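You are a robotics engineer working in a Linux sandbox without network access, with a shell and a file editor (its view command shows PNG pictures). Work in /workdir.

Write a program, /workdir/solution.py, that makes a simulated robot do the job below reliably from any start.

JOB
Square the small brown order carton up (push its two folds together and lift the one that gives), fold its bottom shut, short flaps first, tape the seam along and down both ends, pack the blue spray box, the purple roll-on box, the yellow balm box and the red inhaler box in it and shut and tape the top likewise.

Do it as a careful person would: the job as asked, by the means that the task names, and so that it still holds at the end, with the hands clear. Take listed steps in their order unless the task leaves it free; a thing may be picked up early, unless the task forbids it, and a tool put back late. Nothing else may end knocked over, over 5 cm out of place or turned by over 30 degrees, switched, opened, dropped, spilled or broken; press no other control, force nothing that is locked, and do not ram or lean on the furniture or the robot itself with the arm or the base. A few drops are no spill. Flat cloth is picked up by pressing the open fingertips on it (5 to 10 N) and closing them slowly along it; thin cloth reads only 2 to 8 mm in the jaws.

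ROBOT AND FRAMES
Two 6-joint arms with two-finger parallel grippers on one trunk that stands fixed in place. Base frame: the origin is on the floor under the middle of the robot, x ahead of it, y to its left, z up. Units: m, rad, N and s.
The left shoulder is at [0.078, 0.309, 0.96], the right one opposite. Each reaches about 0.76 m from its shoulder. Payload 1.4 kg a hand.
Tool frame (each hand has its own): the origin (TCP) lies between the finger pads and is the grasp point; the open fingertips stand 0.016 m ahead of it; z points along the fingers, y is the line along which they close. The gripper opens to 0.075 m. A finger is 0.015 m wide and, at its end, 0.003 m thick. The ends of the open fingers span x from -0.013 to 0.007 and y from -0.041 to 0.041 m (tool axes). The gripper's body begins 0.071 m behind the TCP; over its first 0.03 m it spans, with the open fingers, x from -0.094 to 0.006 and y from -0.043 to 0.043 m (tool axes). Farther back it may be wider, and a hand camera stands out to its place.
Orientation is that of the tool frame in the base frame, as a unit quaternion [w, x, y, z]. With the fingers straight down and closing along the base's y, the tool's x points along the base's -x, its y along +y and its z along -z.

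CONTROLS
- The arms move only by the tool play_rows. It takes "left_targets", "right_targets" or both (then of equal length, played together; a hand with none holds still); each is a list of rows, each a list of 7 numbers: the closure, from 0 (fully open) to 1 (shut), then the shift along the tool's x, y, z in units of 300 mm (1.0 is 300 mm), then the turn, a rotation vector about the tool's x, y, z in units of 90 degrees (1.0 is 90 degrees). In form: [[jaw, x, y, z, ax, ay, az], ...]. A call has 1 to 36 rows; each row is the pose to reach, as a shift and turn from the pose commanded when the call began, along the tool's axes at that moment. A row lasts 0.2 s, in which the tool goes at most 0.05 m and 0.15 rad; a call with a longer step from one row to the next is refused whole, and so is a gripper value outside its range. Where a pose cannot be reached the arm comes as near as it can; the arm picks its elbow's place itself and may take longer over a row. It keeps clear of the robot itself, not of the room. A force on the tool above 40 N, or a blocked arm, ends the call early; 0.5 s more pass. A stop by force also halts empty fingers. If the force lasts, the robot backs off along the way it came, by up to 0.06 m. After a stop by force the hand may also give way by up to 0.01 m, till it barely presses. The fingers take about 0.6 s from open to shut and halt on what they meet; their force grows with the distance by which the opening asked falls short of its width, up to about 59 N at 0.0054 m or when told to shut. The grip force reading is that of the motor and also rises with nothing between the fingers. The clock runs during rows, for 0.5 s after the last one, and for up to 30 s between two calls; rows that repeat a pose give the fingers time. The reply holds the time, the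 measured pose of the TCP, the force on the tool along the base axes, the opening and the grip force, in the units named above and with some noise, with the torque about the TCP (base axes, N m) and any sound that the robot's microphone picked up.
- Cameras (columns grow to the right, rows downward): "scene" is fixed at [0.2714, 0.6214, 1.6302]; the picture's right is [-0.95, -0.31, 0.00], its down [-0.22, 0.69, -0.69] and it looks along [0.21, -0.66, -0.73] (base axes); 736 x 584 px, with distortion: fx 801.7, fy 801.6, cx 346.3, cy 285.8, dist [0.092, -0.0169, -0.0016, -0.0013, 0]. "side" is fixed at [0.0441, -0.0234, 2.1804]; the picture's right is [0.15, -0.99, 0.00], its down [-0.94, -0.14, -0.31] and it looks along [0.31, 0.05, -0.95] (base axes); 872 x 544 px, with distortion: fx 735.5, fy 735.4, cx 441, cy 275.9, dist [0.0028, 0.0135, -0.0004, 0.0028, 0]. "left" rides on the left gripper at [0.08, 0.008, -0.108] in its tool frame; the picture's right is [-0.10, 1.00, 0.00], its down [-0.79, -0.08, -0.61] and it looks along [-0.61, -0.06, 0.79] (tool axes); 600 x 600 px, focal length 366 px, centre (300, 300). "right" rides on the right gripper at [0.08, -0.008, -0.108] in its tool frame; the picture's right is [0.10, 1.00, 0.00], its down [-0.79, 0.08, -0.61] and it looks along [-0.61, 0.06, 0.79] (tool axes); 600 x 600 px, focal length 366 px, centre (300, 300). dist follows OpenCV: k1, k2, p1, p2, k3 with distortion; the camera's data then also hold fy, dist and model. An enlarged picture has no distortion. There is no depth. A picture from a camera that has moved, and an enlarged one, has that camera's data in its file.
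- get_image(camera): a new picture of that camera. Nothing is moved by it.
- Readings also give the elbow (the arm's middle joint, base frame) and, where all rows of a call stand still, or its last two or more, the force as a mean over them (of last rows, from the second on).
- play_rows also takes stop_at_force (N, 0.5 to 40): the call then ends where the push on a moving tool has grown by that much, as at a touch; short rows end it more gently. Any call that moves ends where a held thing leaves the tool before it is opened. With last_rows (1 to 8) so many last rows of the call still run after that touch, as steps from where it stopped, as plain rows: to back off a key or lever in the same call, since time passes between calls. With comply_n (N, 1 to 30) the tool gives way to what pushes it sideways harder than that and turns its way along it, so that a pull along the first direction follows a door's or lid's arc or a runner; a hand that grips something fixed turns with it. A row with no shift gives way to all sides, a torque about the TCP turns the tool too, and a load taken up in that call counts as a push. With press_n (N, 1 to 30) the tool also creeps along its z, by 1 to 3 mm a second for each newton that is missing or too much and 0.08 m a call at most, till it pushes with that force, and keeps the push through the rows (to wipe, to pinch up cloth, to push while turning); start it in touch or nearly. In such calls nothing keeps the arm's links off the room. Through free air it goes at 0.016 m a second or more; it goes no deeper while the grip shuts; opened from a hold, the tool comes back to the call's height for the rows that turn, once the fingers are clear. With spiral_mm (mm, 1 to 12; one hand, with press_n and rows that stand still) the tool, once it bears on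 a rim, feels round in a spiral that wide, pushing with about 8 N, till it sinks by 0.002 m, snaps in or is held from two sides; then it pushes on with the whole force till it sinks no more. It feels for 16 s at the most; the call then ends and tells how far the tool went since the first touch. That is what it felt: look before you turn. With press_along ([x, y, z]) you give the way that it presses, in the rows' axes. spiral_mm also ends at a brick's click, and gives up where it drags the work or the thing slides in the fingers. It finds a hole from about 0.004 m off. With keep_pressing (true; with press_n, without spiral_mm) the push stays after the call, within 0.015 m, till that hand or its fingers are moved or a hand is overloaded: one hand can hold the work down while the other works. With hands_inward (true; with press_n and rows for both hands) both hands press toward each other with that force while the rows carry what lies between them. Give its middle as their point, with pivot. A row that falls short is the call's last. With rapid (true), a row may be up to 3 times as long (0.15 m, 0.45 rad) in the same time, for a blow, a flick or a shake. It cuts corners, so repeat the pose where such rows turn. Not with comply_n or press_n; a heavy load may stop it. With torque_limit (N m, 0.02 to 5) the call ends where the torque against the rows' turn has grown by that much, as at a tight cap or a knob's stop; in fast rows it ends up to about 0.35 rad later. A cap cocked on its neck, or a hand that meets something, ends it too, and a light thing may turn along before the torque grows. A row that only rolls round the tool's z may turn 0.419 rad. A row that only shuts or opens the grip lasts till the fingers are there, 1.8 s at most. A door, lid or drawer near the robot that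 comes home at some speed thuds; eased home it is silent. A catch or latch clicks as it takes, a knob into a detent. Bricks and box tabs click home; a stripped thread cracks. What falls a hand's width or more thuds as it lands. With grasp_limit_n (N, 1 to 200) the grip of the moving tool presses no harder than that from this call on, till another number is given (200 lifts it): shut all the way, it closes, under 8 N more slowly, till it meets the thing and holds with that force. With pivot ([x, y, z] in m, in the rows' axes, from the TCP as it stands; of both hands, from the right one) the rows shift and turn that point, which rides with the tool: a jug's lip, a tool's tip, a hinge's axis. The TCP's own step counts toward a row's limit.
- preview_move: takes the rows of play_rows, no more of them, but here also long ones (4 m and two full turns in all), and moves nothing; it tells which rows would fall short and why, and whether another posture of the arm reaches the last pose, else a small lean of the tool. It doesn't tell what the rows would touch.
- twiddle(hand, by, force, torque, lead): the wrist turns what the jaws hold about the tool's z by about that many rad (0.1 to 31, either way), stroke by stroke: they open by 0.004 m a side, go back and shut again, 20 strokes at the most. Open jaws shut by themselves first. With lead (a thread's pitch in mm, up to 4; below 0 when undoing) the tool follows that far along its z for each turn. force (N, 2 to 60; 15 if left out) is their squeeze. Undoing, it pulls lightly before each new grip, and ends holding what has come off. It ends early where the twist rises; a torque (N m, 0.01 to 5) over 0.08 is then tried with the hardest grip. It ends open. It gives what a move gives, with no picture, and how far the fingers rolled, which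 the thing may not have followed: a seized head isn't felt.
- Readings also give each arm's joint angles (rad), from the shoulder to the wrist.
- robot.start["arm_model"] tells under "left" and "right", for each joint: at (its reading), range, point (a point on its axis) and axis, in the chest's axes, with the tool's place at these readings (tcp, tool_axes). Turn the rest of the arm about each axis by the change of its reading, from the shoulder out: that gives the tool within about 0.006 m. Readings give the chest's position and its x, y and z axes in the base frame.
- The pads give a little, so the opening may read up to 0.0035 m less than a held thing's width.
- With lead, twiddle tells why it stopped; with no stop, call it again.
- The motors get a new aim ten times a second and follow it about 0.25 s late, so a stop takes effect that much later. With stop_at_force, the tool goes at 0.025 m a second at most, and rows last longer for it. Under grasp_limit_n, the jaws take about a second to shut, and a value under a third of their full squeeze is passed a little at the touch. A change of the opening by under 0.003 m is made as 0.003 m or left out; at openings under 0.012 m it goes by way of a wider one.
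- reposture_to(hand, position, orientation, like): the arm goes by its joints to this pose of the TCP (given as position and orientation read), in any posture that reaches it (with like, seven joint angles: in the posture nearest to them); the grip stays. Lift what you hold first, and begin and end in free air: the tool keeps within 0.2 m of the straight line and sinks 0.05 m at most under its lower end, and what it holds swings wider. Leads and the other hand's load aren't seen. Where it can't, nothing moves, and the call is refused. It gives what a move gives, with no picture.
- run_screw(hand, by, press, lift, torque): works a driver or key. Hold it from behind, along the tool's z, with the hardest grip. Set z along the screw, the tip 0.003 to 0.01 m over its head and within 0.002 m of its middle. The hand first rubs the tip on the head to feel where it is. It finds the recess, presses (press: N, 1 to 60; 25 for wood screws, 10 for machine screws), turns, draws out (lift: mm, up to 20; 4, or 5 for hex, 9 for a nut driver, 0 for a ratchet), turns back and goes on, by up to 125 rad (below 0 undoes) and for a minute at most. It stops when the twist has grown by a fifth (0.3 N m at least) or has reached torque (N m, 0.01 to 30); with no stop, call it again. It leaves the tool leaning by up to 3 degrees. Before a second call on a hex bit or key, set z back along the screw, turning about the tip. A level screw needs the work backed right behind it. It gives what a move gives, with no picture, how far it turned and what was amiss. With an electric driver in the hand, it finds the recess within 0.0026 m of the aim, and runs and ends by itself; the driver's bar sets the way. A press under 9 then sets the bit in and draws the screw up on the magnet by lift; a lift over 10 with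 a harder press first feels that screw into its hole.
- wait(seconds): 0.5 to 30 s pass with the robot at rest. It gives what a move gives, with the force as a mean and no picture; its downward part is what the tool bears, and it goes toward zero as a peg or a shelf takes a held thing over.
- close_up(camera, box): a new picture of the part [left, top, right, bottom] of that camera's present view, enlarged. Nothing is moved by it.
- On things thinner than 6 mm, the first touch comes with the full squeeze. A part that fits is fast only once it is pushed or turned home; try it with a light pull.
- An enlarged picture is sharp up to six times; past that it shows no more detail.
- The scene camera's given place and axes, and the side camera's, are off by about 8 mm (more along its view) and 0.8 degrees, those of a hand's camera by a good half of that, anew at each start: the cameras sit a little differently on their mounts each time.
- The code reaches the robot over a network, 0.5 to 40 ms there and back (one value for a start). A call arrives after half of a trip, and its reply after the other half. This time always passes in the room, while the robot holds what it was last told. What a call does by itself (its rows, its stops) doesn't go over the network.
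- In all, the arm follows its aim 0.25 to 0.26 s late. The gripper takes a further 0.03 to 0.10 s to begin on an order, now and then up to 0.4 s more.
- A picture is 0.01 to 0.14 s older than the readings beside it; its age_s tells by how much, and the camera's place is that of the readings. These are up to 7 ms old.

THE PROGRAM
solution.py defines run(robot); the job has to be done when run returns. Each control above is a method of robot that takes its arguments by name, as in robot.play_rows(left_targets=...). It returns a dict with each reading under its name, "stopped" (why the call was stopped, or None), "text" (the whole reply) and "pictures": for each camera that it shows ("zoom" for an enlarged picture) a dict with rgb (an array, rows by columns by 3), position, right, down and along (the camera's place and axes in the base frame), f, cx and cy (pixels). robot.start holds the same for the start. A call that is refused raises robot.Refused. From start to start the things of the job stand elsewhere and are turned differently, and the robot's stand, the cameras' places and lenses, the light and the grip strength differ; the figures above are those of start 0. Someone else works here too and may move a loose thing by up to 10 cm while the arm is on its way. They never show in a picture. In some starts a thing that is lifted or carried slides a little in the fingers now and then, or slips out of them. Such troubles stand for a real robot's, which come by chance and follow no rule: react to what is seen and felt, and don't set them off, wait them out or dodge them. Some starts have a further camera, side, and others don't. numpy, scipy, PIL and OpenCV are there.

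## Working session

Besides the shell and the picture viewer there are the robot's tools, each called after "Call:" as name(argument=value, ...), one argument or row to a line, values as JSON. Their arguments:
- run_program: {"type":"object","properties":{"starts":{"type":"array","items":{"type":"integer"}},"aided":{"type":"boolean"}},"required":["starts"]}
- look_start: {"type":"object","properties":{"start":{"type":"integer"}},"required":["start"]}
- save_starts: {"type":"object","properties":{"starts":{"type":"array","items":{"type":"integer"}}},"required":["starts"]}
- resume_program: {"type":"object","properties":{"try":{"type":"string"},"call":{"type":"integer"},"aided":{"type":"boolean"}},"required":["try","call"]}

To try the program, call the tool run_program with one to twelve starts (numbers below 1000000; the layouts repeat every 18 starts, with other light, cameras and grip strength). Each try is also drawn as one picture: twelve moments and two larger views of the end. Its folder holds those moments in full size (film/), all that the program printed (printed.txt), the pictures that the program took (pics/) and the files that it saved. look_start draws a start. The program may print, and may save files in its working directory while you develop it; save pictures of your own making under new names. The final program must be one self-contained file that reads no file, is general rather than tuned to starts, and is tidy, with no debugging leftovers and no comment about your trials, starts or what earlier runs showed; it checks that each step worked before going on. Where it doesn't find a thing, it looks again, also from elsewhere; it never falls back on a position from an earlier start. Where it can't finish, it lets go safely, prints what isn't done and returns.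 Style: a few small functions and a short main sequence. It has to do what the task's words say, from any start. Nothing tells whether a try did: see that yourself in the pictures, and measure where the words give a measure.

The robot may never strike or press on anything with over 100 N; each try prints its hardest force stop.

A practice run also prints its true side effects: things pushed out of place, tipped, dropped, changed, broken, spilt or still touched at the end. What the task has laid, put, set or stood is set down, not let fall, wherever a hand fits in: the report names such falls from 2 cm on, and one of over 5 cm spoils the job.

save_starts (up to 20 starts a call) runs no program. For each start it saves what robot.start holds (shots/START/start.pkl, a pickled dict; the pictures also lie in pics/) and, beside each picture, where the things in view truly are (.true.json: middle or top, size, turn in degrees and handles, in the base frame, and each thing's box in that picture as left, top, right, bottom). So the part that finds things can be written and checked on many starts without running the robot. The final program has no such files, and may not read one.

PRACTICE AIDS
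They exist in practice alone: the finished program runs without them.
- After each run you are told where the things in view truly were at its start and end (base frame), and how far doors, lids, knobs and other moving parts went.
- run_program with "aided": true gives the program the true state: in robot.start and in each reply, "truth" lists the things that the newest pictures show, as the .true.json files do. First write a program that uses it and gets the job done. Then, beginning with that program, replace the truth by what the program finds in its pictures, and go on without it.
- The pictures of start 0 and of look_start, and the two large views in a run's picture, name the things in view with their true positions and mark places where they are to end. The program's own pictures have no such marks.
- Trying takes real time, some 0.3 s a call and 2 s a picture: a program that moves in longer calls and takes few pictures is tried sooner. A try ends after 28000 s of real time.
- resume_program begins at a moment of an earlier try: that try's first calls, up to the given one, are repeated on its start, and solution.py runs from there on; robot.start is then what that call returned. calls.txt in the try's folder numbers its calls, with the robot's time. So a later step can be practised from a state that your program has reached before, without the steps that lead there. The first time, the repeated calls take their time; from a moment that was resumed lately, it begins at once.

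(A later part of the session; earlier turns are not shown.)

```bash
cd /workdir && cat src/p8*.py src/p9*.py
```

```text
# ---------------------------------------------------------------------------- the tape gun

GUN_MIDDLE, GUN_PLAN = np.array([0.025, -0.005, 0]), (0.31, 0.125)
GUN_BALLS = np.concatenate([[np.r_[ROLL + 0.028 * way(angle), 0.03] for angle in range(0, 360, 60)],
                            chain([-0.14, -0.017, 0, 0.019], [-0.03, -0.017, 0, 0.019], 5),
                            chain([0.128, -0.037, -0.011, 0.018], [0.128, -0.037, 0.011, 0.018], 2)])
GUN_LOAD, GUN_JAWS = (GUN_BALLS, GUN_MIDDLE, 4), 0.045


def gun_grip(heading, lean, along=-0.06):
    return pose([along, HANDLE[1], -0.006], facing(heading, 90 - lean))


WORK_GRIP = gun_grip(180, 0)
SHIFT_GRIPS = [gun_grip(0, lean, along) for lean, along in ((22, -0.06), (32, -0.06), (42, -0.06), (50, -0.06), (16, -0.053))]


def best_gun_grip(bot, grips, *spots):
    """The first of the grips that serves well at all spots, if any does."""
    options = np.array([on_table(spot, GUN_LEVEL + lift) for spot in spots for lift in (0, 0.05)]) @ np.array(grips)[:, None]
    scores = bot.right.rate(options, ignore=('gun',), opening=GUN_JAWS)
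    return next((grip for grip, score in zip(grips, scores) if score > 0.004), None)


def track_gun(bot, *arms):
    spot = bot.places['gun']
    search_gun(bot, [bot.look(arm) for arm in arms] + bot.look_fixed(on_table(spot, GUN_LEVEL)[:3, 3], 0.25), spot)


def holds_gun(bot):
    return abs(bot.right.reading('opening') - 0.024) < 0.008


def pick_gun(bot, grip):
    """Grips and lifts the tape gun; false if it is not where it was."""
    right, start = bot.right, bot.places['gun']
    hover(right, on_table(start, GUN_LEVEL) @ grip, GUN_JAWS)
    track_gun(bot, right)
    if not near_spot(bot.places['gun'], start, 0.012, 5):
        return False
    T = on_table(bot.places['gun'], GUN_LEVEL) @ grip
    right.move(right.raised(T, 0.045))
    right.settle()
    right.move(T, step=0.008)
    right.settle(rounds=2)
    right.set_jaws(0, grasp_limit_n=200)
    check(holds_gun(bot), 'the tape gun was not gripped')
    del bot.obstacles['gun']
    right.held = 'gun'
    right.bear(grip, *GUN_LOAD)
    right.move(shifted(T, 0.01 * Z), step=0.004)
    right.move(right.raised(T, 0.05), right.raised(T, 0.11), step=0.015)
    return True


def lay_gun_down(bot, spot):
    right, T = bot.right, on_table(spot, GUN_LEVEL) @ bot.right.grip
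    right.travel(right.raised(T, 0.11))
    right.move(right.raised(T, 0.05), shifted(T, 0.015 * Z), step=0.012)
    right.settle(rounds=1)
    right.move(T, step=0.003)
    let_go(right, GUN_JAWS)
    bot.places['gun'], bot.obstacles['gun'] = spot, gun_bulk(on_table(spot, GUN_LEVEL))
    right.move(right.raised(T, 0.045), right.raised(T, 0.09), step=0.015)
    track_gun(bot, right)


def parking_spots(bot):
    """Where the gun is out of the way and the wrist can turn far enough for the working grip."""
    spots = np.array([spot_of(pose(bot.right.shoulder + r * way(azimuth), turn(Z, azimuth + swing)) @ pose(-WORK_GRIP[:3, 3]))
                      for r in np.arange(0.26, 0.45, 0.03) for azimuth in range(-105, -15, 4) for swing in (73, 80, 90)])
    gap, inside = footing(bot, spots, GUN_PLAN, ('gun',))
    apart = np.linalg.norm((spots - work_spot(bot))[:, :2], axis=1)
    return spots[np.argsort(-np.minimum(gap, 0.04) - 5 * np.minimum(inside - 0.1, 0) - 0.1 * np.minimum(apart, 0.36))][:40]


def shift_gun(bot, goals):
    """Carries the gun to the first goal that one grip will do for."""
    grips = ((goal, best_gun_grip(bot, SHIFT_GRIPS, bot.places['gun'], goal)) for goal in goals)
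    goal, grip = next((found for found in grips if found[1] is not None), (None, None))
    check(grip is not None, 'there is no way to move the tape gun')
    if pick_gun(bot, grip):
        bot.places.setdefault('home', bot.places['gun'])
        lay_gun_down(bot, goal)


def take_gun(bot):
    for _ in range(5):
        if best_gun_grip(bot, [WORK_GRIP], bot.places['gun']) is None:
            shift_gun(bot, (spot for spot in parking_spots(bot) if best_gun_grip(bot, [WORK_GRIP], spot) is not None))
        elif pick_gun(bot, WORK_GRIP):
            bot.places.setdefault('home', bot.places['gun'])
            return
    raise Trouble('the tape gun could not be taken')


def return_gun(bot):
    for _ in range(4):
        if near_spot(bot.places['gun'], bot.places['home'], 0.02, 10):
            return
        shift_gun(bot, [bot.places['home'] + [0, 0, swing] for swing in (0, -5, 5)])
    raise Trouble('the tape gun is not back in its place')


# ---------------------------------------------------------------------------- taping

END, CREST = LONG / 2 + CARD + 0.012, TOP + CARD / 2 + 0.012    # where the roller's middle runs
TAPE_END = TOP - 0.047


def gun_pose(x, z, tilt):
    """The gun in the carton's frame, with its roller at x and z and its handle tilt above level."""
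    R = np.column_stack([-X, Z, Y]) @ turn(Z, -tilt)
    return pose([x, 0, z] - R @ ROLLER, R)


def gauge_gun(bot):
    check(holds_gun(bot), 'the tape gun has slipped out of the fingers')
    bot.right.bear(gauge(bot.right, gun_shape(np.eye(4)), ('orange', 'red'), bot.left), *GUN_LOAD)


def roll(bot, K, x, z, tilt, force, bearing=None, counter=None, **how):
    """Takes the roller to x and z, where it pushes with force; the left hand may push with counter.

    If it bears on the carton along an axis, its place along the others is corrected.
    """
    pushes = {bot.right: (K[:3, :3] @ force, at(inverse(bot.right.grip), ROLLER))}
    if counter is not None:
        pushes[bot.left] = (K[:3, :3] @ counter, TIP)
    bot.move({arm: [K @ gun_pose(x, z, tilt) @ bot.right.grip] * (arm is bot.right) for arm in pushes}, pushes=pushes,
             **{'step': 0.005, 'angle': 2, **how})
    if bearing is not None:
        bot.right.settle(ignore=[K[:3, :3] @ bearing], rounds=2, tolerance=0.004)


def hold_far_flap(bot, K):
    """The left fingertips steady the carton beside the tape's way."""
    left = bot.left
    tools = [facing(heading, pitch, spin) for heading in (150, 142, 135, 128, 120)
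             for pitch, spin in ((50, 0), (50, -60), (45, -90), (35, -90))]
    choices = list(itertools.product((0.01, 0.025, 0.04, 0.055, -0.02), (-0.052, -0.06), [R for R in tools if takes_hold(-R[2])]))
    holds = [K @ tip_at([x, y, TOP + CARD / 2], R, meeting_point(-R[2])) for x, y, R in choices]
    costs = [0.03 * abs(x) + 0.1 * abs(y) + 0.005 * R[2, 2] for x, y, R in choices]
    way_on = [K @ gun_pose(*place) for place in ((0, CREST, 78), (0.085, CREST, 42), (END, TOP, 40), (END, TAPE_END, 38))]
    with supposing(bot, gun=joined([gun_bulk(G) for G in way_on])):
        above, hold = left.choose([[shifted(T, 0.025 * Z), T] for T in holds], costs, ignore=('carton',), opening=0)
    left.travel(above, 0)
    left.move(shifted(hold, 0.008 * Z), step=0.008)
    left.settle(rounds=2)
    left.press(-12 * Z, hold, step=0.004)


def lay_tape(bot):
    """Runs the roller up one end, along the seam and down the other end, and pulls the tape off."""
    left, right = bot.arms
    right.travel(standing_pose(bot) @ gun_pose(-END - 0.035, CREST + 0.02, 83) @ bot.right.grip)
    track_carton(bot, left, loose=3)
    K = standing_pose(bot)
    gauge_gun(bot)
    roll(bot, K, -END - 0.012, TAPE_END, 83, 0 * X, step=0.012)
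    right.settle()
    roll(bot, K, -END, TAPE_END, 83, [7, 0, 0], X, [-3.5, 0, -14])
    roll(bot, K, -END, TOP - 0.01, 83, [7, 0, 1.5], X)
    roll(bot, K, -END, TOP, 83, [2, 0, 1.5], None, [-1, 0, -12])
    roll(bot, K, -END + 0.004, CREST - 0.002, 83, [1.5, 0, 0])
    roll(bot, K, -0.095, CREST, 81, [1.5, 0, -3], Z)
    for x, tilt in ((-0.088, 80), (-0.05, 79), (-0.01, 78)):
        roll(bot, K, x, CREST, tilt, [1.5, 0, -10], Z)
    left.press(0 * Z)
    left.move_by(K[:3, :3] @ [0.03, 0, 0.03], step=0.01)
    hold_far_flap(bot, K)
    for x, tilt in ((0.025, 65), (0.06, 51), (0.088, 40)):
        roll(bot, K, x, CREST, tilt, [1.5, 0, -10], Z)
    roll(bot, K, 0.096, CREST, 38, [1.5, 0, -3], Z)
    roll(bot, K, END, CREST - 0.003, 37, [1.5, 0, -1])
    roll(bot, K, END, TOP - 0.008, 37, [-1, 0, -1.5], X)
    roll(bot, K, END, TOP - 0.012, 37, [-6, 0, -1.5], None, [3.5, 0, -14])
    roll(bot, K, END, TAPE_END, 36, [-6, 0, -1.5])
    roll(bot, K, END, TAPE_END, 36, 0 * X, None, [0, 0, -12])
    roll(bot, K, END + 0.04, TAPE_END, 42, 0 * X)
    left.press(0 * Z)
    bot.move({arm: [arm.raised(arm.goal, 0.06)] for arm in bot.arms}, step=0.012)
    rest(left)


def tape_contrast(view, T):
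    """How much stronger the colour is at a frame on the carton than beside it, if the view shows that."""
    points = at(T, np.array(list(itertools.product((-0.004, 0, 0.004), (-0.05, -0.04, -0.01, 0, 0.01, 0.04, 0.05), [0]))))
    if not view.shows(points).all() or unit(view.place[:3, 3] - T[:3, 3]) @ T[:3, 2] < 0.25:
        return -1
    rgb = view.sample(view.rgb, view.project(points)).reshape(3, 7, 3)
    saturation = 1 - rgb.min(-1) / (rgb.max(-1) + 1)
    return np.median(saturation[:, 2:5]) - np.median(saturation[:, [0, 1, 5, 6]])


def check_tape(bot):
    """Makes sure that tape lies all along the seam and down both ends."""
    patches = [pose([x, 0, TOP + CARD / 2]) for x in np.linspace(-0.088, 0.088, 7)]
    patches += [pose([side * (LONG / 2 + CARD), 0, TOP - drop], turn(Y, 90 * side)) for side in (-1, 1) for drop in (0.015, 0.035)]
    best, last = np.full(len(patches), -1.0), dict.fromkeys(bot.arms)
    for _ in range(3):
        for arm in bot.arms:
            heading = bot.places['carton'][2] + 90 - 90 * arm.side
            last[arm] = look_at(arm, at(standing_pose(bot), [-0.07 * arm.side, 0, TOP]), last[arm], distances=(0.22, 0.45),
                                slopes=(22, 55), headings=(heading - 50, heading + 50))
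        views = list(last.values()) + bot.look_fixed(at(standing_pose(bot), TOP * Z), 0.25)
        check(accept_carton(bot, fit_carton(bot, bot.places['carton'], [90] * 4, views, 0.015, 2)), 'the flaps are not shut')
        best = np.max([best] + [[tape_contrast(view, standing_pose(bot) @ T) for T in patches] for view in views], 0)
        if best.min() > 0.08:
            return
    raise Trouble('the tape does not lie all along the seam and down both ends')


def shut_and_tape(bot):
    stand_up(bot)
    fold_flaps(bot)
    take_gun(bot)
    lay_tape(bot)
    lay_gun_down(bot, bot.places['gun'])
    check_tape(bot)
    bot.seams += 1


# ---------------------------------------------------------------------------- turning over and packing

def laying_over(bot, goal):
    """The clamp that lays the taped carton down at goal; it holds beside the middle, so the weight helps."""
    contact, rolls = np.array([LONG / 2 + CARD, 0.056, -0.011]), (0, 20, 45, 75, 90, 90, 90)
    bulk = blocks((pose((TOP - LEGS) / 2 * Z), (LONG + 2 * CARD, WIDE + 2 * CARD, TOP + LEGS)))
    heading, axis = bot.places['carton'][2], contact * [0, 1, 1]
    first, last = at(standing_pose(bot), axis), at(lying_pose(goal + [0, 0, 180], 90), axis)
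    frames = [tip_at(first + share * (last - first) + lift * Z,
                     turn(Z, heading + share * wrap(goal[2] - heading, 180)) @ turn(X, roll), axis)
              for roll, share, lift in zip(rolls, (0, 0.1, 0.3, 0.65, 1, 1, 1), (0, 0.04, 0.065, 0.06, 0.04, 0.012, 0))]
    return Clamp(bot, 'carton', bulk, contact, frames, rolls, 0.025, OPEN), goal


def lay_over(bot):
    """Both hands take the carton by its ends and lay it down with its open end toward the robot."""
    goals = [free_spot_near(bot, ideal, 0.1, 0.025, (LONG + 0.01, LONG_WALL + FLAP))
             for ideal in ((0.4, -0.19, -100), (0.4, -0.15, -100), (0.4, -0.17, -88))]
    for _ in range(2):
        track_carton(bot, *bot.arms, loose=3)
        clamp, goal = max((laying_over(bot, goal) for goal in goals), key=lambda found: found[0].score)
        check(clamp.score > 0, 'the carton cannot be laid down where it is')
        clamp.hover()
    clamp.play(4.5, 0.9)
    put_lying_carton(bot, goal, 90)
    track_lying_carton(bot, *bot.arms)


def turn_over(bot):
    if not bot.upright:
        lay_over(bot)
    stand_up(bot)


PACK_GRIPS, PACK_JAWS = box_grips([(flip, -0.035, 0) for flip in (0, 180)], 0.016), 0.043
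FLOOR, RIM = 2 * CARD - TOP, LEGS + TOP - 2 * CARD
SLOTS = ((0.05, 0.075, 10), (-0.05, -0.075, -10), (0.005, 0.03, 0), (-0.022, -0.028, 0))    # way in, place and lean


def across(x, y, height, lean=0):
    """A box across the carton, in its frame, that high above its floor."""
    return pose([x, y, FLOOR + height + abs(way(lean)[1]) * BOX[1] / 2], turn(Y, -lean) @ turn(Z, -90))


def pack_scores(bot, colour, spots):
    """For a box at each spot, how well either of the grips that fit into the carton can be had."""
    boxes = np.array([[on_table(spot, lift) for lift in (0, 0.05)] for spot in spots])
    options = boxes[:, None] @ PACK_GRIPS[:, None]
    return bot.right.rate(options.reshape(-1, 2, 4, 4), ignore=(colour,), opening=0.06).reshape(-1, 2)


def pack_spot(bot):
    """Where the carton is to stand so as not to hide a box from the right hand."""
    for aside in (0, 0.04, 0.07, 0.1):
        spot = work_spot(bot, aside)
        with supposing(bot, carton=standing_carton(bot, np.r_[spot, 90, 0, 0, 0, 0])):
            if all(carry_grip(bot.right, c, bot.places[c])[0] > 0.005 for c in unpacked(bot)):
                return spot
    return work_spot(bot, 0.07)


def bring_box_near(bot, colour):
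    shoulder = bot.right.shoulder * [1, 1, 0]
    goals = np.array([np.r_[(shoulder + r * way(azimuth))[:2], azimuth + swing]
                      for r in np.arange(0.26, 0.52, 0.02) for azimuth in range(-60, 20, 4) for swing in (0, 25, -25)])
    gap, inside = footing(bot, goals, BOX, (colour,))
    merit = np.minimum(gap, 0.05) + np.minimum(inside, 0.07) + 3 * pack_scores(bot, colour, goals).max(1)
    move = carry_to_any(bot, bot.right, colour, goals[np.argsort(-merit)[:40]], margin=0.015)
    check(move, 'there is no way to bring the %s box near' % colour)
    carry_box(bot, *move)


def lower_box(bot, colour, entry, place, lean):
    """Puts the box that the right hand holds into the carton."""
    right, start = bot.right, bot.places['carton']

    def tool(x, y, height, lean=0):
        B = standing_pose(bot) @ across(x, y, height, lean)
        return B @ pose(0, turn(Z, 180 * (right.grip[0, 0] > 0))) @ right.grip

    right.travel(right.raised(tool(entry, 0, RIM), 0.035))
    track_carton(bot, right, loose=4)
    check(near_spot(bot.places['carton'], start, 0.02, 8), 'the carton has moved')
    right.bear(gauge(right, blocks((pose(BOX[2] / 2 * Z), BOX)), (colour, 'white')), *BOX_LOAD)
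    between = FLAP / 2 * (way(bot.flaps[FAR]) - way(bot.flaps[NEAR]))[1]
    right.move(right.raised(tool(entry, between, RIM), 0.012), step=0.012)
    right.settle()
    right.move(right.raised(tool(entry, between, RIM - 0.02), 0), tool(entry, 0, 0.09, lean / 2), tool(entry, 0, 0.015, lean), step=0.008)
    right.move(tool(place, 0, 0.012, lean), step=0.006)
    right.settle(rounds=1)
    right.move(tool(place, 0, 0, lean), step=0.003)
    check((right.place - right.goal)[2, 3] < 0.012, 'the %s box does not go down into the carton' % colour)
    let_go(right, PACK_JAWS)
    bot.packed.append(colour)
    right.move(backed(right.goal, 0.025), step=0.005)
    right.move(tool(entry, 0, 0.06), right.raised(tool(entry, 0, 0.12), 0.03), step=0.015)


def seen_inside(bot, colours):
    """Those of the boxes that show in the carton from above."""
    K, found, view = standing_pose(bot), set(), None
    tops = at(K, np.array(list(itertools.product(np.arange(-0.09, 0.091, 0.004), np.arange(-0.05, 0.051, 0.01), [FLOOR + BOX[2]]))))
    for _ in range(3):
        if len(found) < len(colours):
            view = look_at(bot.right, at(K, TOP * Z), view, distances=(0.2, 0.4), slopes=(65, 89), margin=0.025)
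            found |= {colour for colour in colours if view.share(tops, colour)[0] > 0.06}
    return [colour for colour in colours if colour in found]


def pack_boxes(bot):
    """Stands the boxes across the carton, those at its ends first."""
    for _ in range(16):
        colours = unpacked(bot)
        if not colours:
            bot.packed = seen_inside(bot, bot.packed)
            return check(not unpacked(bot), 'not all boxes are in the carton')
        if any(bot.flat[colour] for colour in colours):
            store_boxes(bot)
        drag_carton(bot, pack_spot(bot))
        colour = min(colours, key=lambda c: np.linalg.norm(bot.places[c][:2] - bot.right.shoulder[:2]))
        scores = pack_scores(bot, colour, [bot.places[colour]])[0]
        if scores.max() < 0.006:
            bring_box_near(bot, colour)
        elif pick_box(bot, bot.right, colour, PACK_GRIPS[scores.argmax()], 0.06, 0.1):
            lower_box(bot, colour, *SLOTS[len(bot.packed)])
    raise Trouble('the boxes could not be packed')


# ---------------------------------------------------------------------------- trouble

def withdraw(arm):
    """Takes a hand back, or up if it holds something, till it is clear of everything."""
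    path = [arm.goal]
    for _ in range(8):
        path.append(arm.raised(path[-1], 0.025) if arm.held else arm.raised(backed(path[-1], 0.025), 0.005))
    q, room = arm.solve(path)
    gaps = np.where(np.minimum.accumulate(room) > -0.03, np.minimum(arm.clearance(q), 0.015), -1)
    if gaps[2] > -1 and arm.clearance(q[0]) < 0.03:
        arm.move(*path[1:gaps[2:].argmax() + 3], step=0.012)


def free_hands(bot):
    """Lets go of the carton, sets down what is carried and brings both hands to rest."""
    for arm in bot.right, bot.left:
        arm.press(0 * Z)
        if not arm.held or arm.reading('opening') < 0.015:
            let_go(arm, min(arm.reading('opening') + 0.015, OPEN))
        withdraw(arm)
    for arm in sorted(bot.arms, key=lambda arm: bool(arm.held)):
        if arm.held == 'gun':
            lay_gun_down(bot, bot.places['gun'])
        elif arm.held:
            set_box_down(bot, arm, bot.places[arm.held], 0.048)
        rest(arm)


def take_stock(bot):
    """Looks at all things anew."""
    find_carton(bot)
    track_gun(bot)
    if bot.upright and not bot.lying:
        bot.packed += seen_inside(bot, [colour for colour in unpacked(bot) if colour not in bot.obstacles])
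    for colour in unpacked(bot):
        track_box(bot, colour)


def attempt(bot, step, tries=5):
    """Whether a step could be done; after any trouble it is begun again from what is seen then."""
    for count in range(tries):
        try:
            if count:
                free_hands(bot)
            if count and 'unknown' not in bot.obstacles:
                take_stock(bot)
            step(bot)
            return True
        except Exception as trouble:
            print('Trouble:', trouble)
    return False


# ---------------------------------------------------------------------------- the job

STEPS = [('get its bearings', calibrate), ('find the things', survey), ('slide the carton aside', shift_carton_aside),
         ('stand the boxes aside', store_boxes), ('square the carton', square_carton), ('stand it up', stand_up),
         ('shut and tape its bottom', shut_and_tape), ('turn it over', turn_over), ('pack the boxes', pack_boxes),
         ('shut and tape its top', shut_and_tape), ('put the tape gun back', return_gun)]


def run(robot):
    bot = Bot(robot)
    undone = [name for name, _ in itertools.dropwhile(lambda step: attempt(bot, step[1]), STEPS)]
    attempt(bot, free_hands, 2)
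    if undone and 'home' in bot.places:
        attempt(bot, return_gun, 2)
    print('The robot did not: ' + '; '.join(undone) if undone else 'The carton is packed and taped shut.')
```

```bash
cd /workdir && cat src/p5*.py
```

```text
# ---------------------------------------------------------------------------- sliding, clamping, carrying

TABLE_FRICTION = 0.27
TURN_RATE = {'carton': 200, 'box': 330}    # degrees that a flat thing follows for each metre that it slides


def table_spot(bot, x, y, heading):
    return spot_of(bot.table @ pose([x, y, 0], turn(Z, heading)))


def in_table(bot, spot):
    return spot_of(inverse(bot.table) @ on_table(spot))


def near_spot(a, b, distance, angle):
    return np.linalg.norm(a[:2] - b[:2]) < distance and abs(wrap(a[2] - b[2], 180)) < angle


def footing(bot, spots, size, ignore):
    """For a rectangle at each spot, the gap to other things and how far its middle is on the table."""
    spots = np.asarray(spots)
    u, v = (np.linspace(-side / 2, side / 2, int(side / 0.02) + 2) for side in size[:2])
    rim = np.array([(a, b, 0.005, 1) for a in u for b in v if a in u[[0, -1]] or b in v[[0, len(v) // 2, -1]]])
    frames = hinge(2, np.radians(spots[..., 2]), spots * [1, 1, 0] + TABLE * Z)
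    gap = gap_to_shape(rim @ frames.swapaxes(-1, -2) * [1, 1, 1, 0], others_than(bot, *ignore))
    middle = at(inverse(bot.table), frames[..., :3, 3])[..., :2] - [bot.table_size[0] / 2, 0]
    return gap, (bot.table_size / 2 - np.abs(middle)).min(-1)


def stroke(start, goal, via=None):
    """Spots along a way on the table, turning evenly with the distance."""
    corners = np.array([start[:2]] + ([] if via is None else [via]) + [goal[:2]])
    along = np.r_[0, np.cumsum(np.linalg.norm(np.diff(corners, axis=0), axis=1) + 1e-6)]
    return np.c_[corners, start[2] + wrap(goal[2] - start[2], 180) * along / along[-1]], along[-1]


def can_slide(bot, name, size, spots):
    """Whether the way keeps off other things and on the table, or gets no worse than it begins."""
    fine = np.concatenate([np.linspace(a, b, 7) for a, b in zip(spots, spots[1:])])
    gap, inside = footing(bot, fine, size, (name,))
    return gap.min() > min(gap[0] - 0.002, 0.006) and inside.min() > min(inside[0] - 0.002, 0.045)


def free_ways(bot, name, size, goal):
    """Ways to slide a thing to goal, with a detour where it has to turn much; the best come first."""
    start = bot.places[name]
    needed = abs(wrap(goal[2] - start[2], 180)) / TURN_RATE['carton' if name == 'carton' else 'box']
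    vias = [(start + goal)[:2] / 2 + r * way(a)[:2] for r in (0.03, 0.05, 0.07, 0.1) for a in range(0, 360, 30)]
    ways = sorted((stroke(start, goal, via) for via in [None] + vias), key=lambda w: max(w[1], 3 * needed - 2 * w[1]))
    return (spots for spots, _ in ways[:40 if name == 'carton' else 12] if can_slide(bot, name, size, spots))


def slide_grip(arm, name, size, spots):
    """The best way to press open fingertips on a flat thing all along spots, in its top's frame."""
    if name == 'carton':
        points, swings = [np.array([x, y, 0]) for x in (0, -0.07, 0.07) for y in (0, -0.04)], range(0, 360, 30)
    else:
        points, swings = [0 * X, 0.02 * X, -0.02 * X], [a + b for a in (0, 180) for b in (0, 20, -20, 40, -40, 55, -55)]
    choices = list(itertools.product(points, swings, (0, 12, -12, 24, -24, 36, -36, -48)))
    grips = np.array([tip_at(point, facing(swing, 90 - lean)) for point, swing, lean in choices])
    tops = np.array([on_table(spot, size[2]) for spot in spots])
    scores = arm.rate(tops @ grips[:, None], ignore=(name, 'table'), opening=0.07,
                      touch=joined([arm.bot.obstacles['table'], block_on_table(spots[0], size)]))
    best = (scores - [0.02 * np.linalg.norm(point) + 5e-5 * abs(lean) for point, _, lean in choices]).argmax()
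    return grips[best] if scores[best] > 0.006 else None


def slide(arm, name, size, spots, grip, force=11):
    """Drags a flat thing through spots with the fingertips, which are above the first."""
    poses = [on_table(spot, size[2]) @ grip for spot in spots]
    arm.move(shifted(poses[0], 0.008 * Z))
    arm.settle()
    arm.press(-force * Z, poses[0], step=0.004)
    for a, b, T in zip(spots, spots[1:], poses[1:]):
        arm.press(-force * Z + TABLE_FRICTION * force * unit(np.r_[(b - a)[:2], 1e-9]))
        arm.move(T, step=0.012, angle=4)
    arm.press(0 * Z)
    arm.move(arm.raised(poses[-1], 0.03), arm.raised(poses[-1], 0.09))
    del arm.bot.obstacles[name]


def hover(arm, T, opening, height=0.09):
    """Brings a hand above T, and the other one out of its way."""
    rest(*[other for other in arm.bot.arms if other is not arm and not other.busy])
    arm.travel(arm.raised(T, height), opening)


def track_flat_carton(bot, *arms):
    spot = bot.places['carton']
    middle = np.r_[spot[:2], TABLE]
    views = [bot.look(arm) for arm in arms] + bot.look_fixed(middle, 0.3)
    fit = Fit(bot, lying_carton, spot, [0.02, 0.02, 8], views, ('brown',), 0.03, others_than(bot, 'carton'))
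    if fit.quality < 0.55 or fit.support < 80 or (fit.doubt > [0.002, 0.002, 1]).any():
        views.append(look_at(bot.right, middle, distances=(0.3, 0.45), slopes=(50, 85)))
        fit.x = find_flat_carton(bot, views)
    put_flat_carton(bot, fit.x)


def slide_carton(bot, goal, distance, angle):
    """Brings the flat carton near a spot, stroke by stroke."""
    arm = bot.right
    for _ in range(8):
        start = bot.places['carton']
        if near_spot(start, goal, distance, angle):
            return
        grips = ((spots, slide_grip(arm, 'carton', FLAT_CARTON, spots))
                 for spots in free_ways(bot, 'carton', FLAT_CARTON, goal))
        spots, grip = next((found for found in grips if found[1] is not None), (None, None))
        check(grip is not None, 'there is no way to slide the carton')
        hover(arm, on_table(start, FLAT_CARTON[2]) @ grip, 0.07, 0.15)
        track_flat_carton(bot, arm)
        if near_spot(bot.places['carton'], start, 0.01, 3):
            hover(arm, on_table(start, FLAT_CARTON[2]) @ grip, 0.07, 0.06)
            slide(arm, 'carton', FLAT_CARTON, spots, grip)
            put_flat_carton(bot, spots[-1])
            arm.move(arm.raised(arm.goal, 0.08))
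            track_flat_carton(bot, arm)
    check(near_spot(bot.places['carton'], goal, 2 * distance, 2 * angle), 'the carton does not follow the hand')


def shift_carton_aside(bot):
    """Makes room in the middle of the table by sliding the carton toward the tape gun."""
    spots = np.array([table_spot(bot, 0.105, y, -90) for y in np.arange(-0.25, 0.1, 0.005)])
    gap, _ = footing(bot, spots, FLAT_CARTON, ('carton',) + BOXES)
    slide_carton(bot, spots[(gap > 0.02).argmax()], 0.015, 5)


class Clamp:
    """A finger pad of each hand on the two ends of a thing's x axis, which rolls between them.

    Only the pads grip, so the jaws are open, and the other finger reaches past the thing's edge.
    frames are the thing's poses along the way and rolls how far it has rolled at each. The
    hands' paths have two more poses at either end: gap outside the thing, and drawn back.
    """

    def __init__(self, bot, name, shape, contact, frames, rolls, gap, opening):
        self.bot, self.frames, self.opening = bot, np.pad(frames, ((2, 2), (0, 0), (0, 0)), 'edge'), opening
        self.paths, self.pads, self.score = {}, {}, 1
        toward_left = 1 if frames[0][1, 0] > 0 else -1
        for arm in bot.arms:
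            tools, pads, costs = clamp_tools(-arm.side * toward_left, tuple(contact), tuple(rolls), gap, opening)
            idle = np.c_[pads * [1, -1, 1], np.ones(len(pads))]
            clear = gap_to_shape(np.einsum('nkij,nj->nki', tools, idle) * [1, 1, 1, 0], shape) > 0.007
            options, pads, costs = self.frames @ tools[clear], pads[clear], costs[clear]
            scores = arm.rate(options, ignore=(name,), opening=opening, touch=moved(shape, self.frames[:, None, None]))
            best = (np.minimum(scores, 0.012) - costs - (scores < 0.003)).argmax()
            self.paths[arm], self.pads[arm] = options[best], pads[best]
            self.score = min(self.score, scores[best] if scores[best] >= 0.003 else -1)
            if self.score < 0:
                return
        apart = gap_between_arms(*(arm.balls(arm.solve(path)[0], opening) for arm, path in self.paths.items()))
        self.score = min(self.score, apart.min() + 0.004)

    def hover(self):
        for arm, path in self.paths.items():
            arm.travel(path[0], self.opening)

    def squeeze(self, index, force, lift=0, **how):
        """Pushes toward the other hand's pad, since the soft arms would else slip past each other."""
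        left, right = (at(arm.place, pad) for arm, pad in self.pads.items())
        axis = self.frames[index][:3, :3] @ self.frames[index - 1][:3, :3].T @ unit(right - left)
        self.bot.move({arm: [path[index]] for arm, path in self.paths.items()}, **how,
                      pushes={arm: (lift / 2 * Z - force * arm.side * axis, pad) for arm, pad in self.pads.items()})

    def play(self, force, weight):
        last = len(self.frames) - 3
        self.bot.move({arm: path[:2] for arm, path in self.paths.items()}, step=0.015)
        self.bot.settle(*self.paths)
        self.bot.move({arm: line(path[1], path[2], 6)[4:5] for arm, path in self.paths.items()}, step=0.004)
        for index in range(2, last + 1):
            self.squeeze(index, force, weight * (2 < index < last), step=0.008 if index > 2 else 0.003, angle=4)
        self.squeeze(last, 0, step=0.003)
        self.bot.move({arm: path[-2:] for arm, path in self.paths.items()}, step=0.015)


@functools.cache
def clamp_tools(sign, contact, rolls, gap, opening):
    """Ways to hold a pad against an end: the tool in the thing's frames, the touching point and a cost."""
    tools, pads, costs = [], [], []
    points = [(contact + outside * X) * [sign, 1, 1] for outside in (gap, *[0] * len(rolls), gap)]
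    for lean, spin in itertools.product((28, 34), (-110, -90, -70, 70, 90, 110)):
        R = facing(90 + 90 * sign, 90 - lean, spin)
        pad = TIP + [0.006, -opening / 2, 0] * np.clip(-5 * sign * R[0], -1, 1)
        for follow, start in itertools.product((1, 0.6, 0.3, 0), range(-75, 46, 15)):
            path = [tip_at(point, turn(X, start + (follow - 1) * roll) @ R, pad)
                    for point, roll in zip(points, (rolls[0], *rolls, rolls[-1]))]
            tools.append([backed(path[0], 0.065), *path, backed(path[-1], 0.05)])
            pads.append(pad)
            costs.append(0.004 * (1 - follow) * (2 if abs(spin) == 90 else 1) + 1e-4 * abs(lean - 34))
    return np.array(tools), np.array(pads), np.array(costs)


def stood_up(spots):
    """Where flat boxes come to stand when they are rolled to their right."""
    return spots + (BOX[1] + BOX[2]) / 2 * way(spots[..., 2] - 90)


def room_to_stand(bot, colour, spots):
    gap, inside = footing(bot, stood_up(spots), BOX, (colour,))
    return (gap > 0.006) & (inside > 0.04)


def tumbling(bot, colour, spot):
    """The better of the two ways to stand a flat box on a long side: the clamp and where it ends."""
    found, size, rolls = [], box_size(True), (0, 15, 35, 55, 75, 90)
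    spots = np.array([spot, spot + [0, 0, 180]])
    for spot in spots[room_to_stand(bot, colour, spots)]:
        start = on_table(spot, size[2] / 2)
        frames = [shifted(turned(start, start[:3, 0], roll, at(start, -size / 2 * [0, 1, 1])), 0.003 * (0 < roll < 90) * Z)
                  for roll in rolls]
        clamp = Clamp(bot, colour, blocks((np.eye(4), size)), (size[0] / 2, 0.024, 0), frames, rolls, 0.012, 0.064)
        found.append((clamp, stood_up(spot)))
    return max(found, key=lambda way_up: way_up[0].score, default=(None, None))


def tumble(bot, colour):
    start = bot.places[colour]
    tumbling(bot, colour, start)[0].hover()
    track_box(bot, colour, *bot.arms)
    if not (bot.flat[colour] and near_spot(bot.places[colour], start, 0.01, 6)):
        return
    clamp, end = tumbling(bot, colour, bot.places[colour])
    check(clamp and clamp.score > 0, 'the %s box cannot be stood up where it is' % colour)
    clamp.hover()
    clamp.play(4.5, 1.5)
    put_box(bot, colour, end, False)
    track_box(bot, colour, *bot.arms)


def slide_box(bot, arm, colour, spots, grip):
    size = box_size(True)
    hover(arm, on_table(spots[0], size[2]) @ grip, 0.07)
    track_box(bot, colour, arm)
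    if bot.flat[colour] and near_spot(bot.places[colour], spots[0], 0.006, 5):
        hover(arm, on_table(spots[0], size[2]) @ grip, 0.07, 0.06)
        slide(arm, colour, size, spots, grip)
        put_box(bot, colour, spots[-1], True)
        track_box(bot, colour, arm)


def slide_to_tumble(bot, colour):
    """A short slide to where a flat box can be stood up well, as the details for slide_box."""
    start, size = bot.places[colour], box_size(True)
    goals = np.array([table_spot(bot, x, y, 0)[:2].tolist() + [heading] for x in np.arange(0.05, 0.3, 0.02)
                      for y in np.arange(-0.1, 0.32, 0.02) for heading in range(30, 151, 15)])
    length = np.maximum(np.linalg.norm((goals - start)[:, :2], axis=1), np.abs(wrap(goals[:, 2] - start[2], 180)) / TURN_RATE['box'])
    goals = goals[np.argsort(0.4 * length + np.linalg.norm(goals[:, :2] - [0.38, -0.02], axis=1) + np.abs(goals[:, 2] - 90) / 500)]
    gap, _ = footing(bot, goals, size + [0.04, 0, 0], (colour,))
    goals = goals[(gap > 0.006) & np.any([room_to_stand(bot, colour, goals + [0, 0, flip]) for flip in (0, 180)], 0)]
    ways = (next(free_ways(bot, colour, size, goal), None) for goal in goals[:150])
    for spots in itertools.islice((spots for spots in ways if spots is not None), 12):
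        clamp, _ = tumbling(bot, colour, spots[-1])
        for arm in bot.arms if clamp and clamp.score > 0.009 and not near_spot(spots[-1], start, 0.012, 6) else ():
            grip = slide_grip(arm, colour, size, spots)
            if grip is not None:
                return arm, colour, spots, grip


def slide_apart(bot, colour):
    """A slide that takes a flat box farther from its neighbours, as the details for slide_box."""
    start, size = bot.places[colour], box_size(True)
    goals = np.array([start + length * way(heading) for length in (0.03, 0.06, 0.1) for heading in range(0, 360, 20)])
    gap, _ = footing(bot, np.r_[goals, [start]], size, (colour,))
    for k in np.argsort(-gap):
        spots = stroke(start, goals[k % len(goals)])[0]
        for arm in bot.arms if gap[k] > gap[-1] + 0.012 and can_slide(bot, colour, size, spots) else ():
            grip = slide_grip(arm, colour, size, spots)
            if grip is not None:
                return arm, colour, spots, grip


BOX_LOAD = np.array(list(itertools.product((-0.05, -0.017, 0.017, 0.05), [0], (0.018, 0.041, 0.064), [0.02]))), BOX[2] / 2 * Z, 1.2


def box_grips(choices, depth):
    return np.array([tip_at([offset * np.cos(np.radians(flip)), 0, BOX[2] - depth], facing(flip, 90 - lean))
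                     for flip, offset, lean in choices])


def carry_grip(arm, colour, *spots):
    """The best grip on a standing box that serves at all spots: its score, pose and opening."""
    choices = list(itertools.product((0, 180), (0, -0.02, 0.02), (0, 10, -10, 20, 30, 40, 48)))
    grips, found = box_grips(choices, 0.03), []
    options = np.array([on_table(spot, lift) for spot in spots for lift in (0, 0.04)]) @ grips[:, None]
    costs = np.array([0.05 * abs(offset) + 4e-5 * abs(lean) for _, offset, lean in choices])
    for opening in (0.06, 0.048):
        scores = np.minimum(arm.rate(options, ignore=(colour,), opening=opening), 0.008)
        best = (scores - costs - (scores < 0.001)).argmax()
        found.append((scores[best], grips[best], opening))
    return max(found, key=lambda grip: grip[0] + grip[2] / 4)


def pick_box(bot, arm, colour, grip, opening, lift):
    """Grips and lifts a standing box; false if it is not where it was."""
    start = bot.places[colour]
    hover(arm, on_table(start) @ grip, opening)
    track_box(bot, colour, arm)
    if bot.flat[colour] or not near_spot(bot.places[colour], start, 0.01, 6):
        return False
    bot.places[colour][2] = start[2] + wrap(bot.places[colour][2] - start[2], 180)
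    T = on_table(bot.places[colour]) @ grip
    arm.travel(arm.raised(T, 0.045), ignore=(colour,))
    arm.settle()
    arm.move(T, step=0.008)
    arm.settle(rounds=1)
    arm.set_jaws(0, grasp_limit_n=30)
    arm.opening = 0
    check(abs(arm.reading('opening') - 0.034) < 0.005, 'the %s box was not gripped' % colour)
    del bot.obstacles[colour]
    arm.held = colour
    arm.bear(grip, *BOX_LOAD)
    arm.move(arm.raised(T, 0.03), arm.raised(T, lift), step=0.015)
    return True


def gauge(arm, shape, colours, *arms):
    """Looks how a thing, whose shape is given in its own frame, sits in the fingers; gives the true grip."""
    bot, T = arm.bot, arm.place

    def placed(x):
        return T @ nudged(np.eye(4), x) @ inverse(arm.grip)

    views = [bot.look(other) for other in (arm, *arms)] + bot.look_fixed(at(T, arm.weight[1]), 0.22)
    fit = Fit(bot, lambda x: moved(shape, placed(x)), np.zeros(6), [0.008, 0.002, 0.005, 0.02, 0.1, 0.02], views, colours, 0.015,
              others_than(bot))
    check(fit.support > 40, 'what the %s hand holds is not clearly seen' % arm.name)
    return inverse(placed(fit.x)) @ T


def let_go(arm, opening):
    arm.weight, arm.cargo, arm.held = (0 * Z, TIP), arm.cargo[:0], None
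    arm.move()
    arm.set_jaws(opening)


def set_box_down(bot, arm, goal, opening):
    colour, T = arm.held, on_table(goal) @ arm.grip
    arm.travel(arm.raised(T, 0.1))
    arm.move(arm.raised(T, 0.03), shifted(T, 0.01 * Z), step=0.015)
    arm.settle()
    arm.move(shifted(T, -0.002 * Z), step=0.003)
    let_go(arm, opening)
    put_box(bot, colour, goal, False)
    arm.move(arm.raised(T, 0.04), arm.raised(T, 0.09), step=0.015)
    track_box(bot, colour, arm)


def carry_box(bot, arm, colour, goal, grip, opening):
    if pick_box(bot, arm, colour, grip, opening, 0.1):
        set_box_down(bot, arm, goal, opening)


def carry_to_any(bot, arm, colour, goals, then=None, margin=0.025):
    """The first goal to which the arm can carry a box, and from which then could take it."""
    start = bot.places[colour]
    if carry_grip(arm, colour, start)[0] < 0.001:
        return None
    gap, inside = footing(bot, goals, BOX, (colour,))
    elsewhere = [not near_spot(spot, start, 0.025, 15) for spot in goals]
    for spot in np.array(goals)[(gap > margin) & (inside > 0.05) & elsewhere][:40]:
        if then is None or carry_grip(then, colour, spot)[0] > 0.007:
            for goal in (spot, spot + [0, 0, 180]):
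                score, grip, opening = carry_grip(arm, colour, start, goal)
                if score > 0.001:
                    return arm, colour, goal, grip, opening


def store_depth(bot):
    """How far in on the table the boxes wait to be packed."""
    return np.clip(at(inverse(bot.table), bot.right.shoulder)[0] + 0.58, 0.345, 0.415)


def stored(bot, colour):
    x, y, heading = in_table(bot, bot.places[colour])
    return not bot.flat[colour] and x > store_depth(bot) - 0.03 and y < 0.03 and abs(wrap(heading, 180)) < 20


def next_box_move(bot, colours):
    """What to do next to get one of these boxes standing at the back of the table."""
    slots, anywhere = ([table_spot(bot, store_depth(bot) + x, y, 0) for x in (0, 0.025) for y in np.arange(-0.24, 0.01, pitch)]
                       for pitch in (0.071, 0.01))
    middle = [table_spot(bot, x, y, heading) for x in np.arange(0.08, 0.26, 0.03)
              for y in np.arange(-0.1, 0.4, 0.03) for heading in (0, 30, -30)]
    middle.sort(key=lambda spot: np.linalg.norm(spot[:2] - [0.37, -0.02]))
    colours = sorted(colours, key=lambda colour: bot.places[colour][1])
    standing, flat = [c for c in colours if not bot.flat[c]], [c for c in colours if bot.flat[c]]
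    for colour in standing:
        yield carry_box, carry_to_any(bot, bot.right, colour, slots, margin=0.028)
    for colour in standing:
        for arm in () if near_spot(bot.places[colour], middle[0], 0.04, 40) else bot.arms:
            yield carry_box, carry_to_any(bot, arm, colour, middle, bot.right)
    for colour in standing:
        yield carry_box, carry_to_any(bot, bot.right, colour, anywhere, margin=0.022)
    for colour in flat:
        clamp, _ = tumbling(bot, colour, bot.places[colour])
        yield tumble, clamp and clamp.score > 0.005 and (colour,)
    for colour in flat:
        yield slide_box, slide_to_tumble(bot, colour)
    for colour in flat[::-1]:
        yield slide_box, slide_apart(bot, colour)


def unpacked(bot):
    return [colour for colour in BOXES if colour not in bot.packed]


def store_boxes(bot):
    """Stands all boxes up at the back of the table, out of the carton's way."""
    for _ in range(30):
        colours = [colour for colour in unpacked(bot) if not stored(bot, colour)]
        if not colours:
            return
        action, details = next((move for move in next_box_move(bot, colours) if move[1]), (None, None))
        check(action, 'there is no way to move the boxes')
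        action(bot, *details)
    raise Trouble('the boxes could not be stood aside')
```

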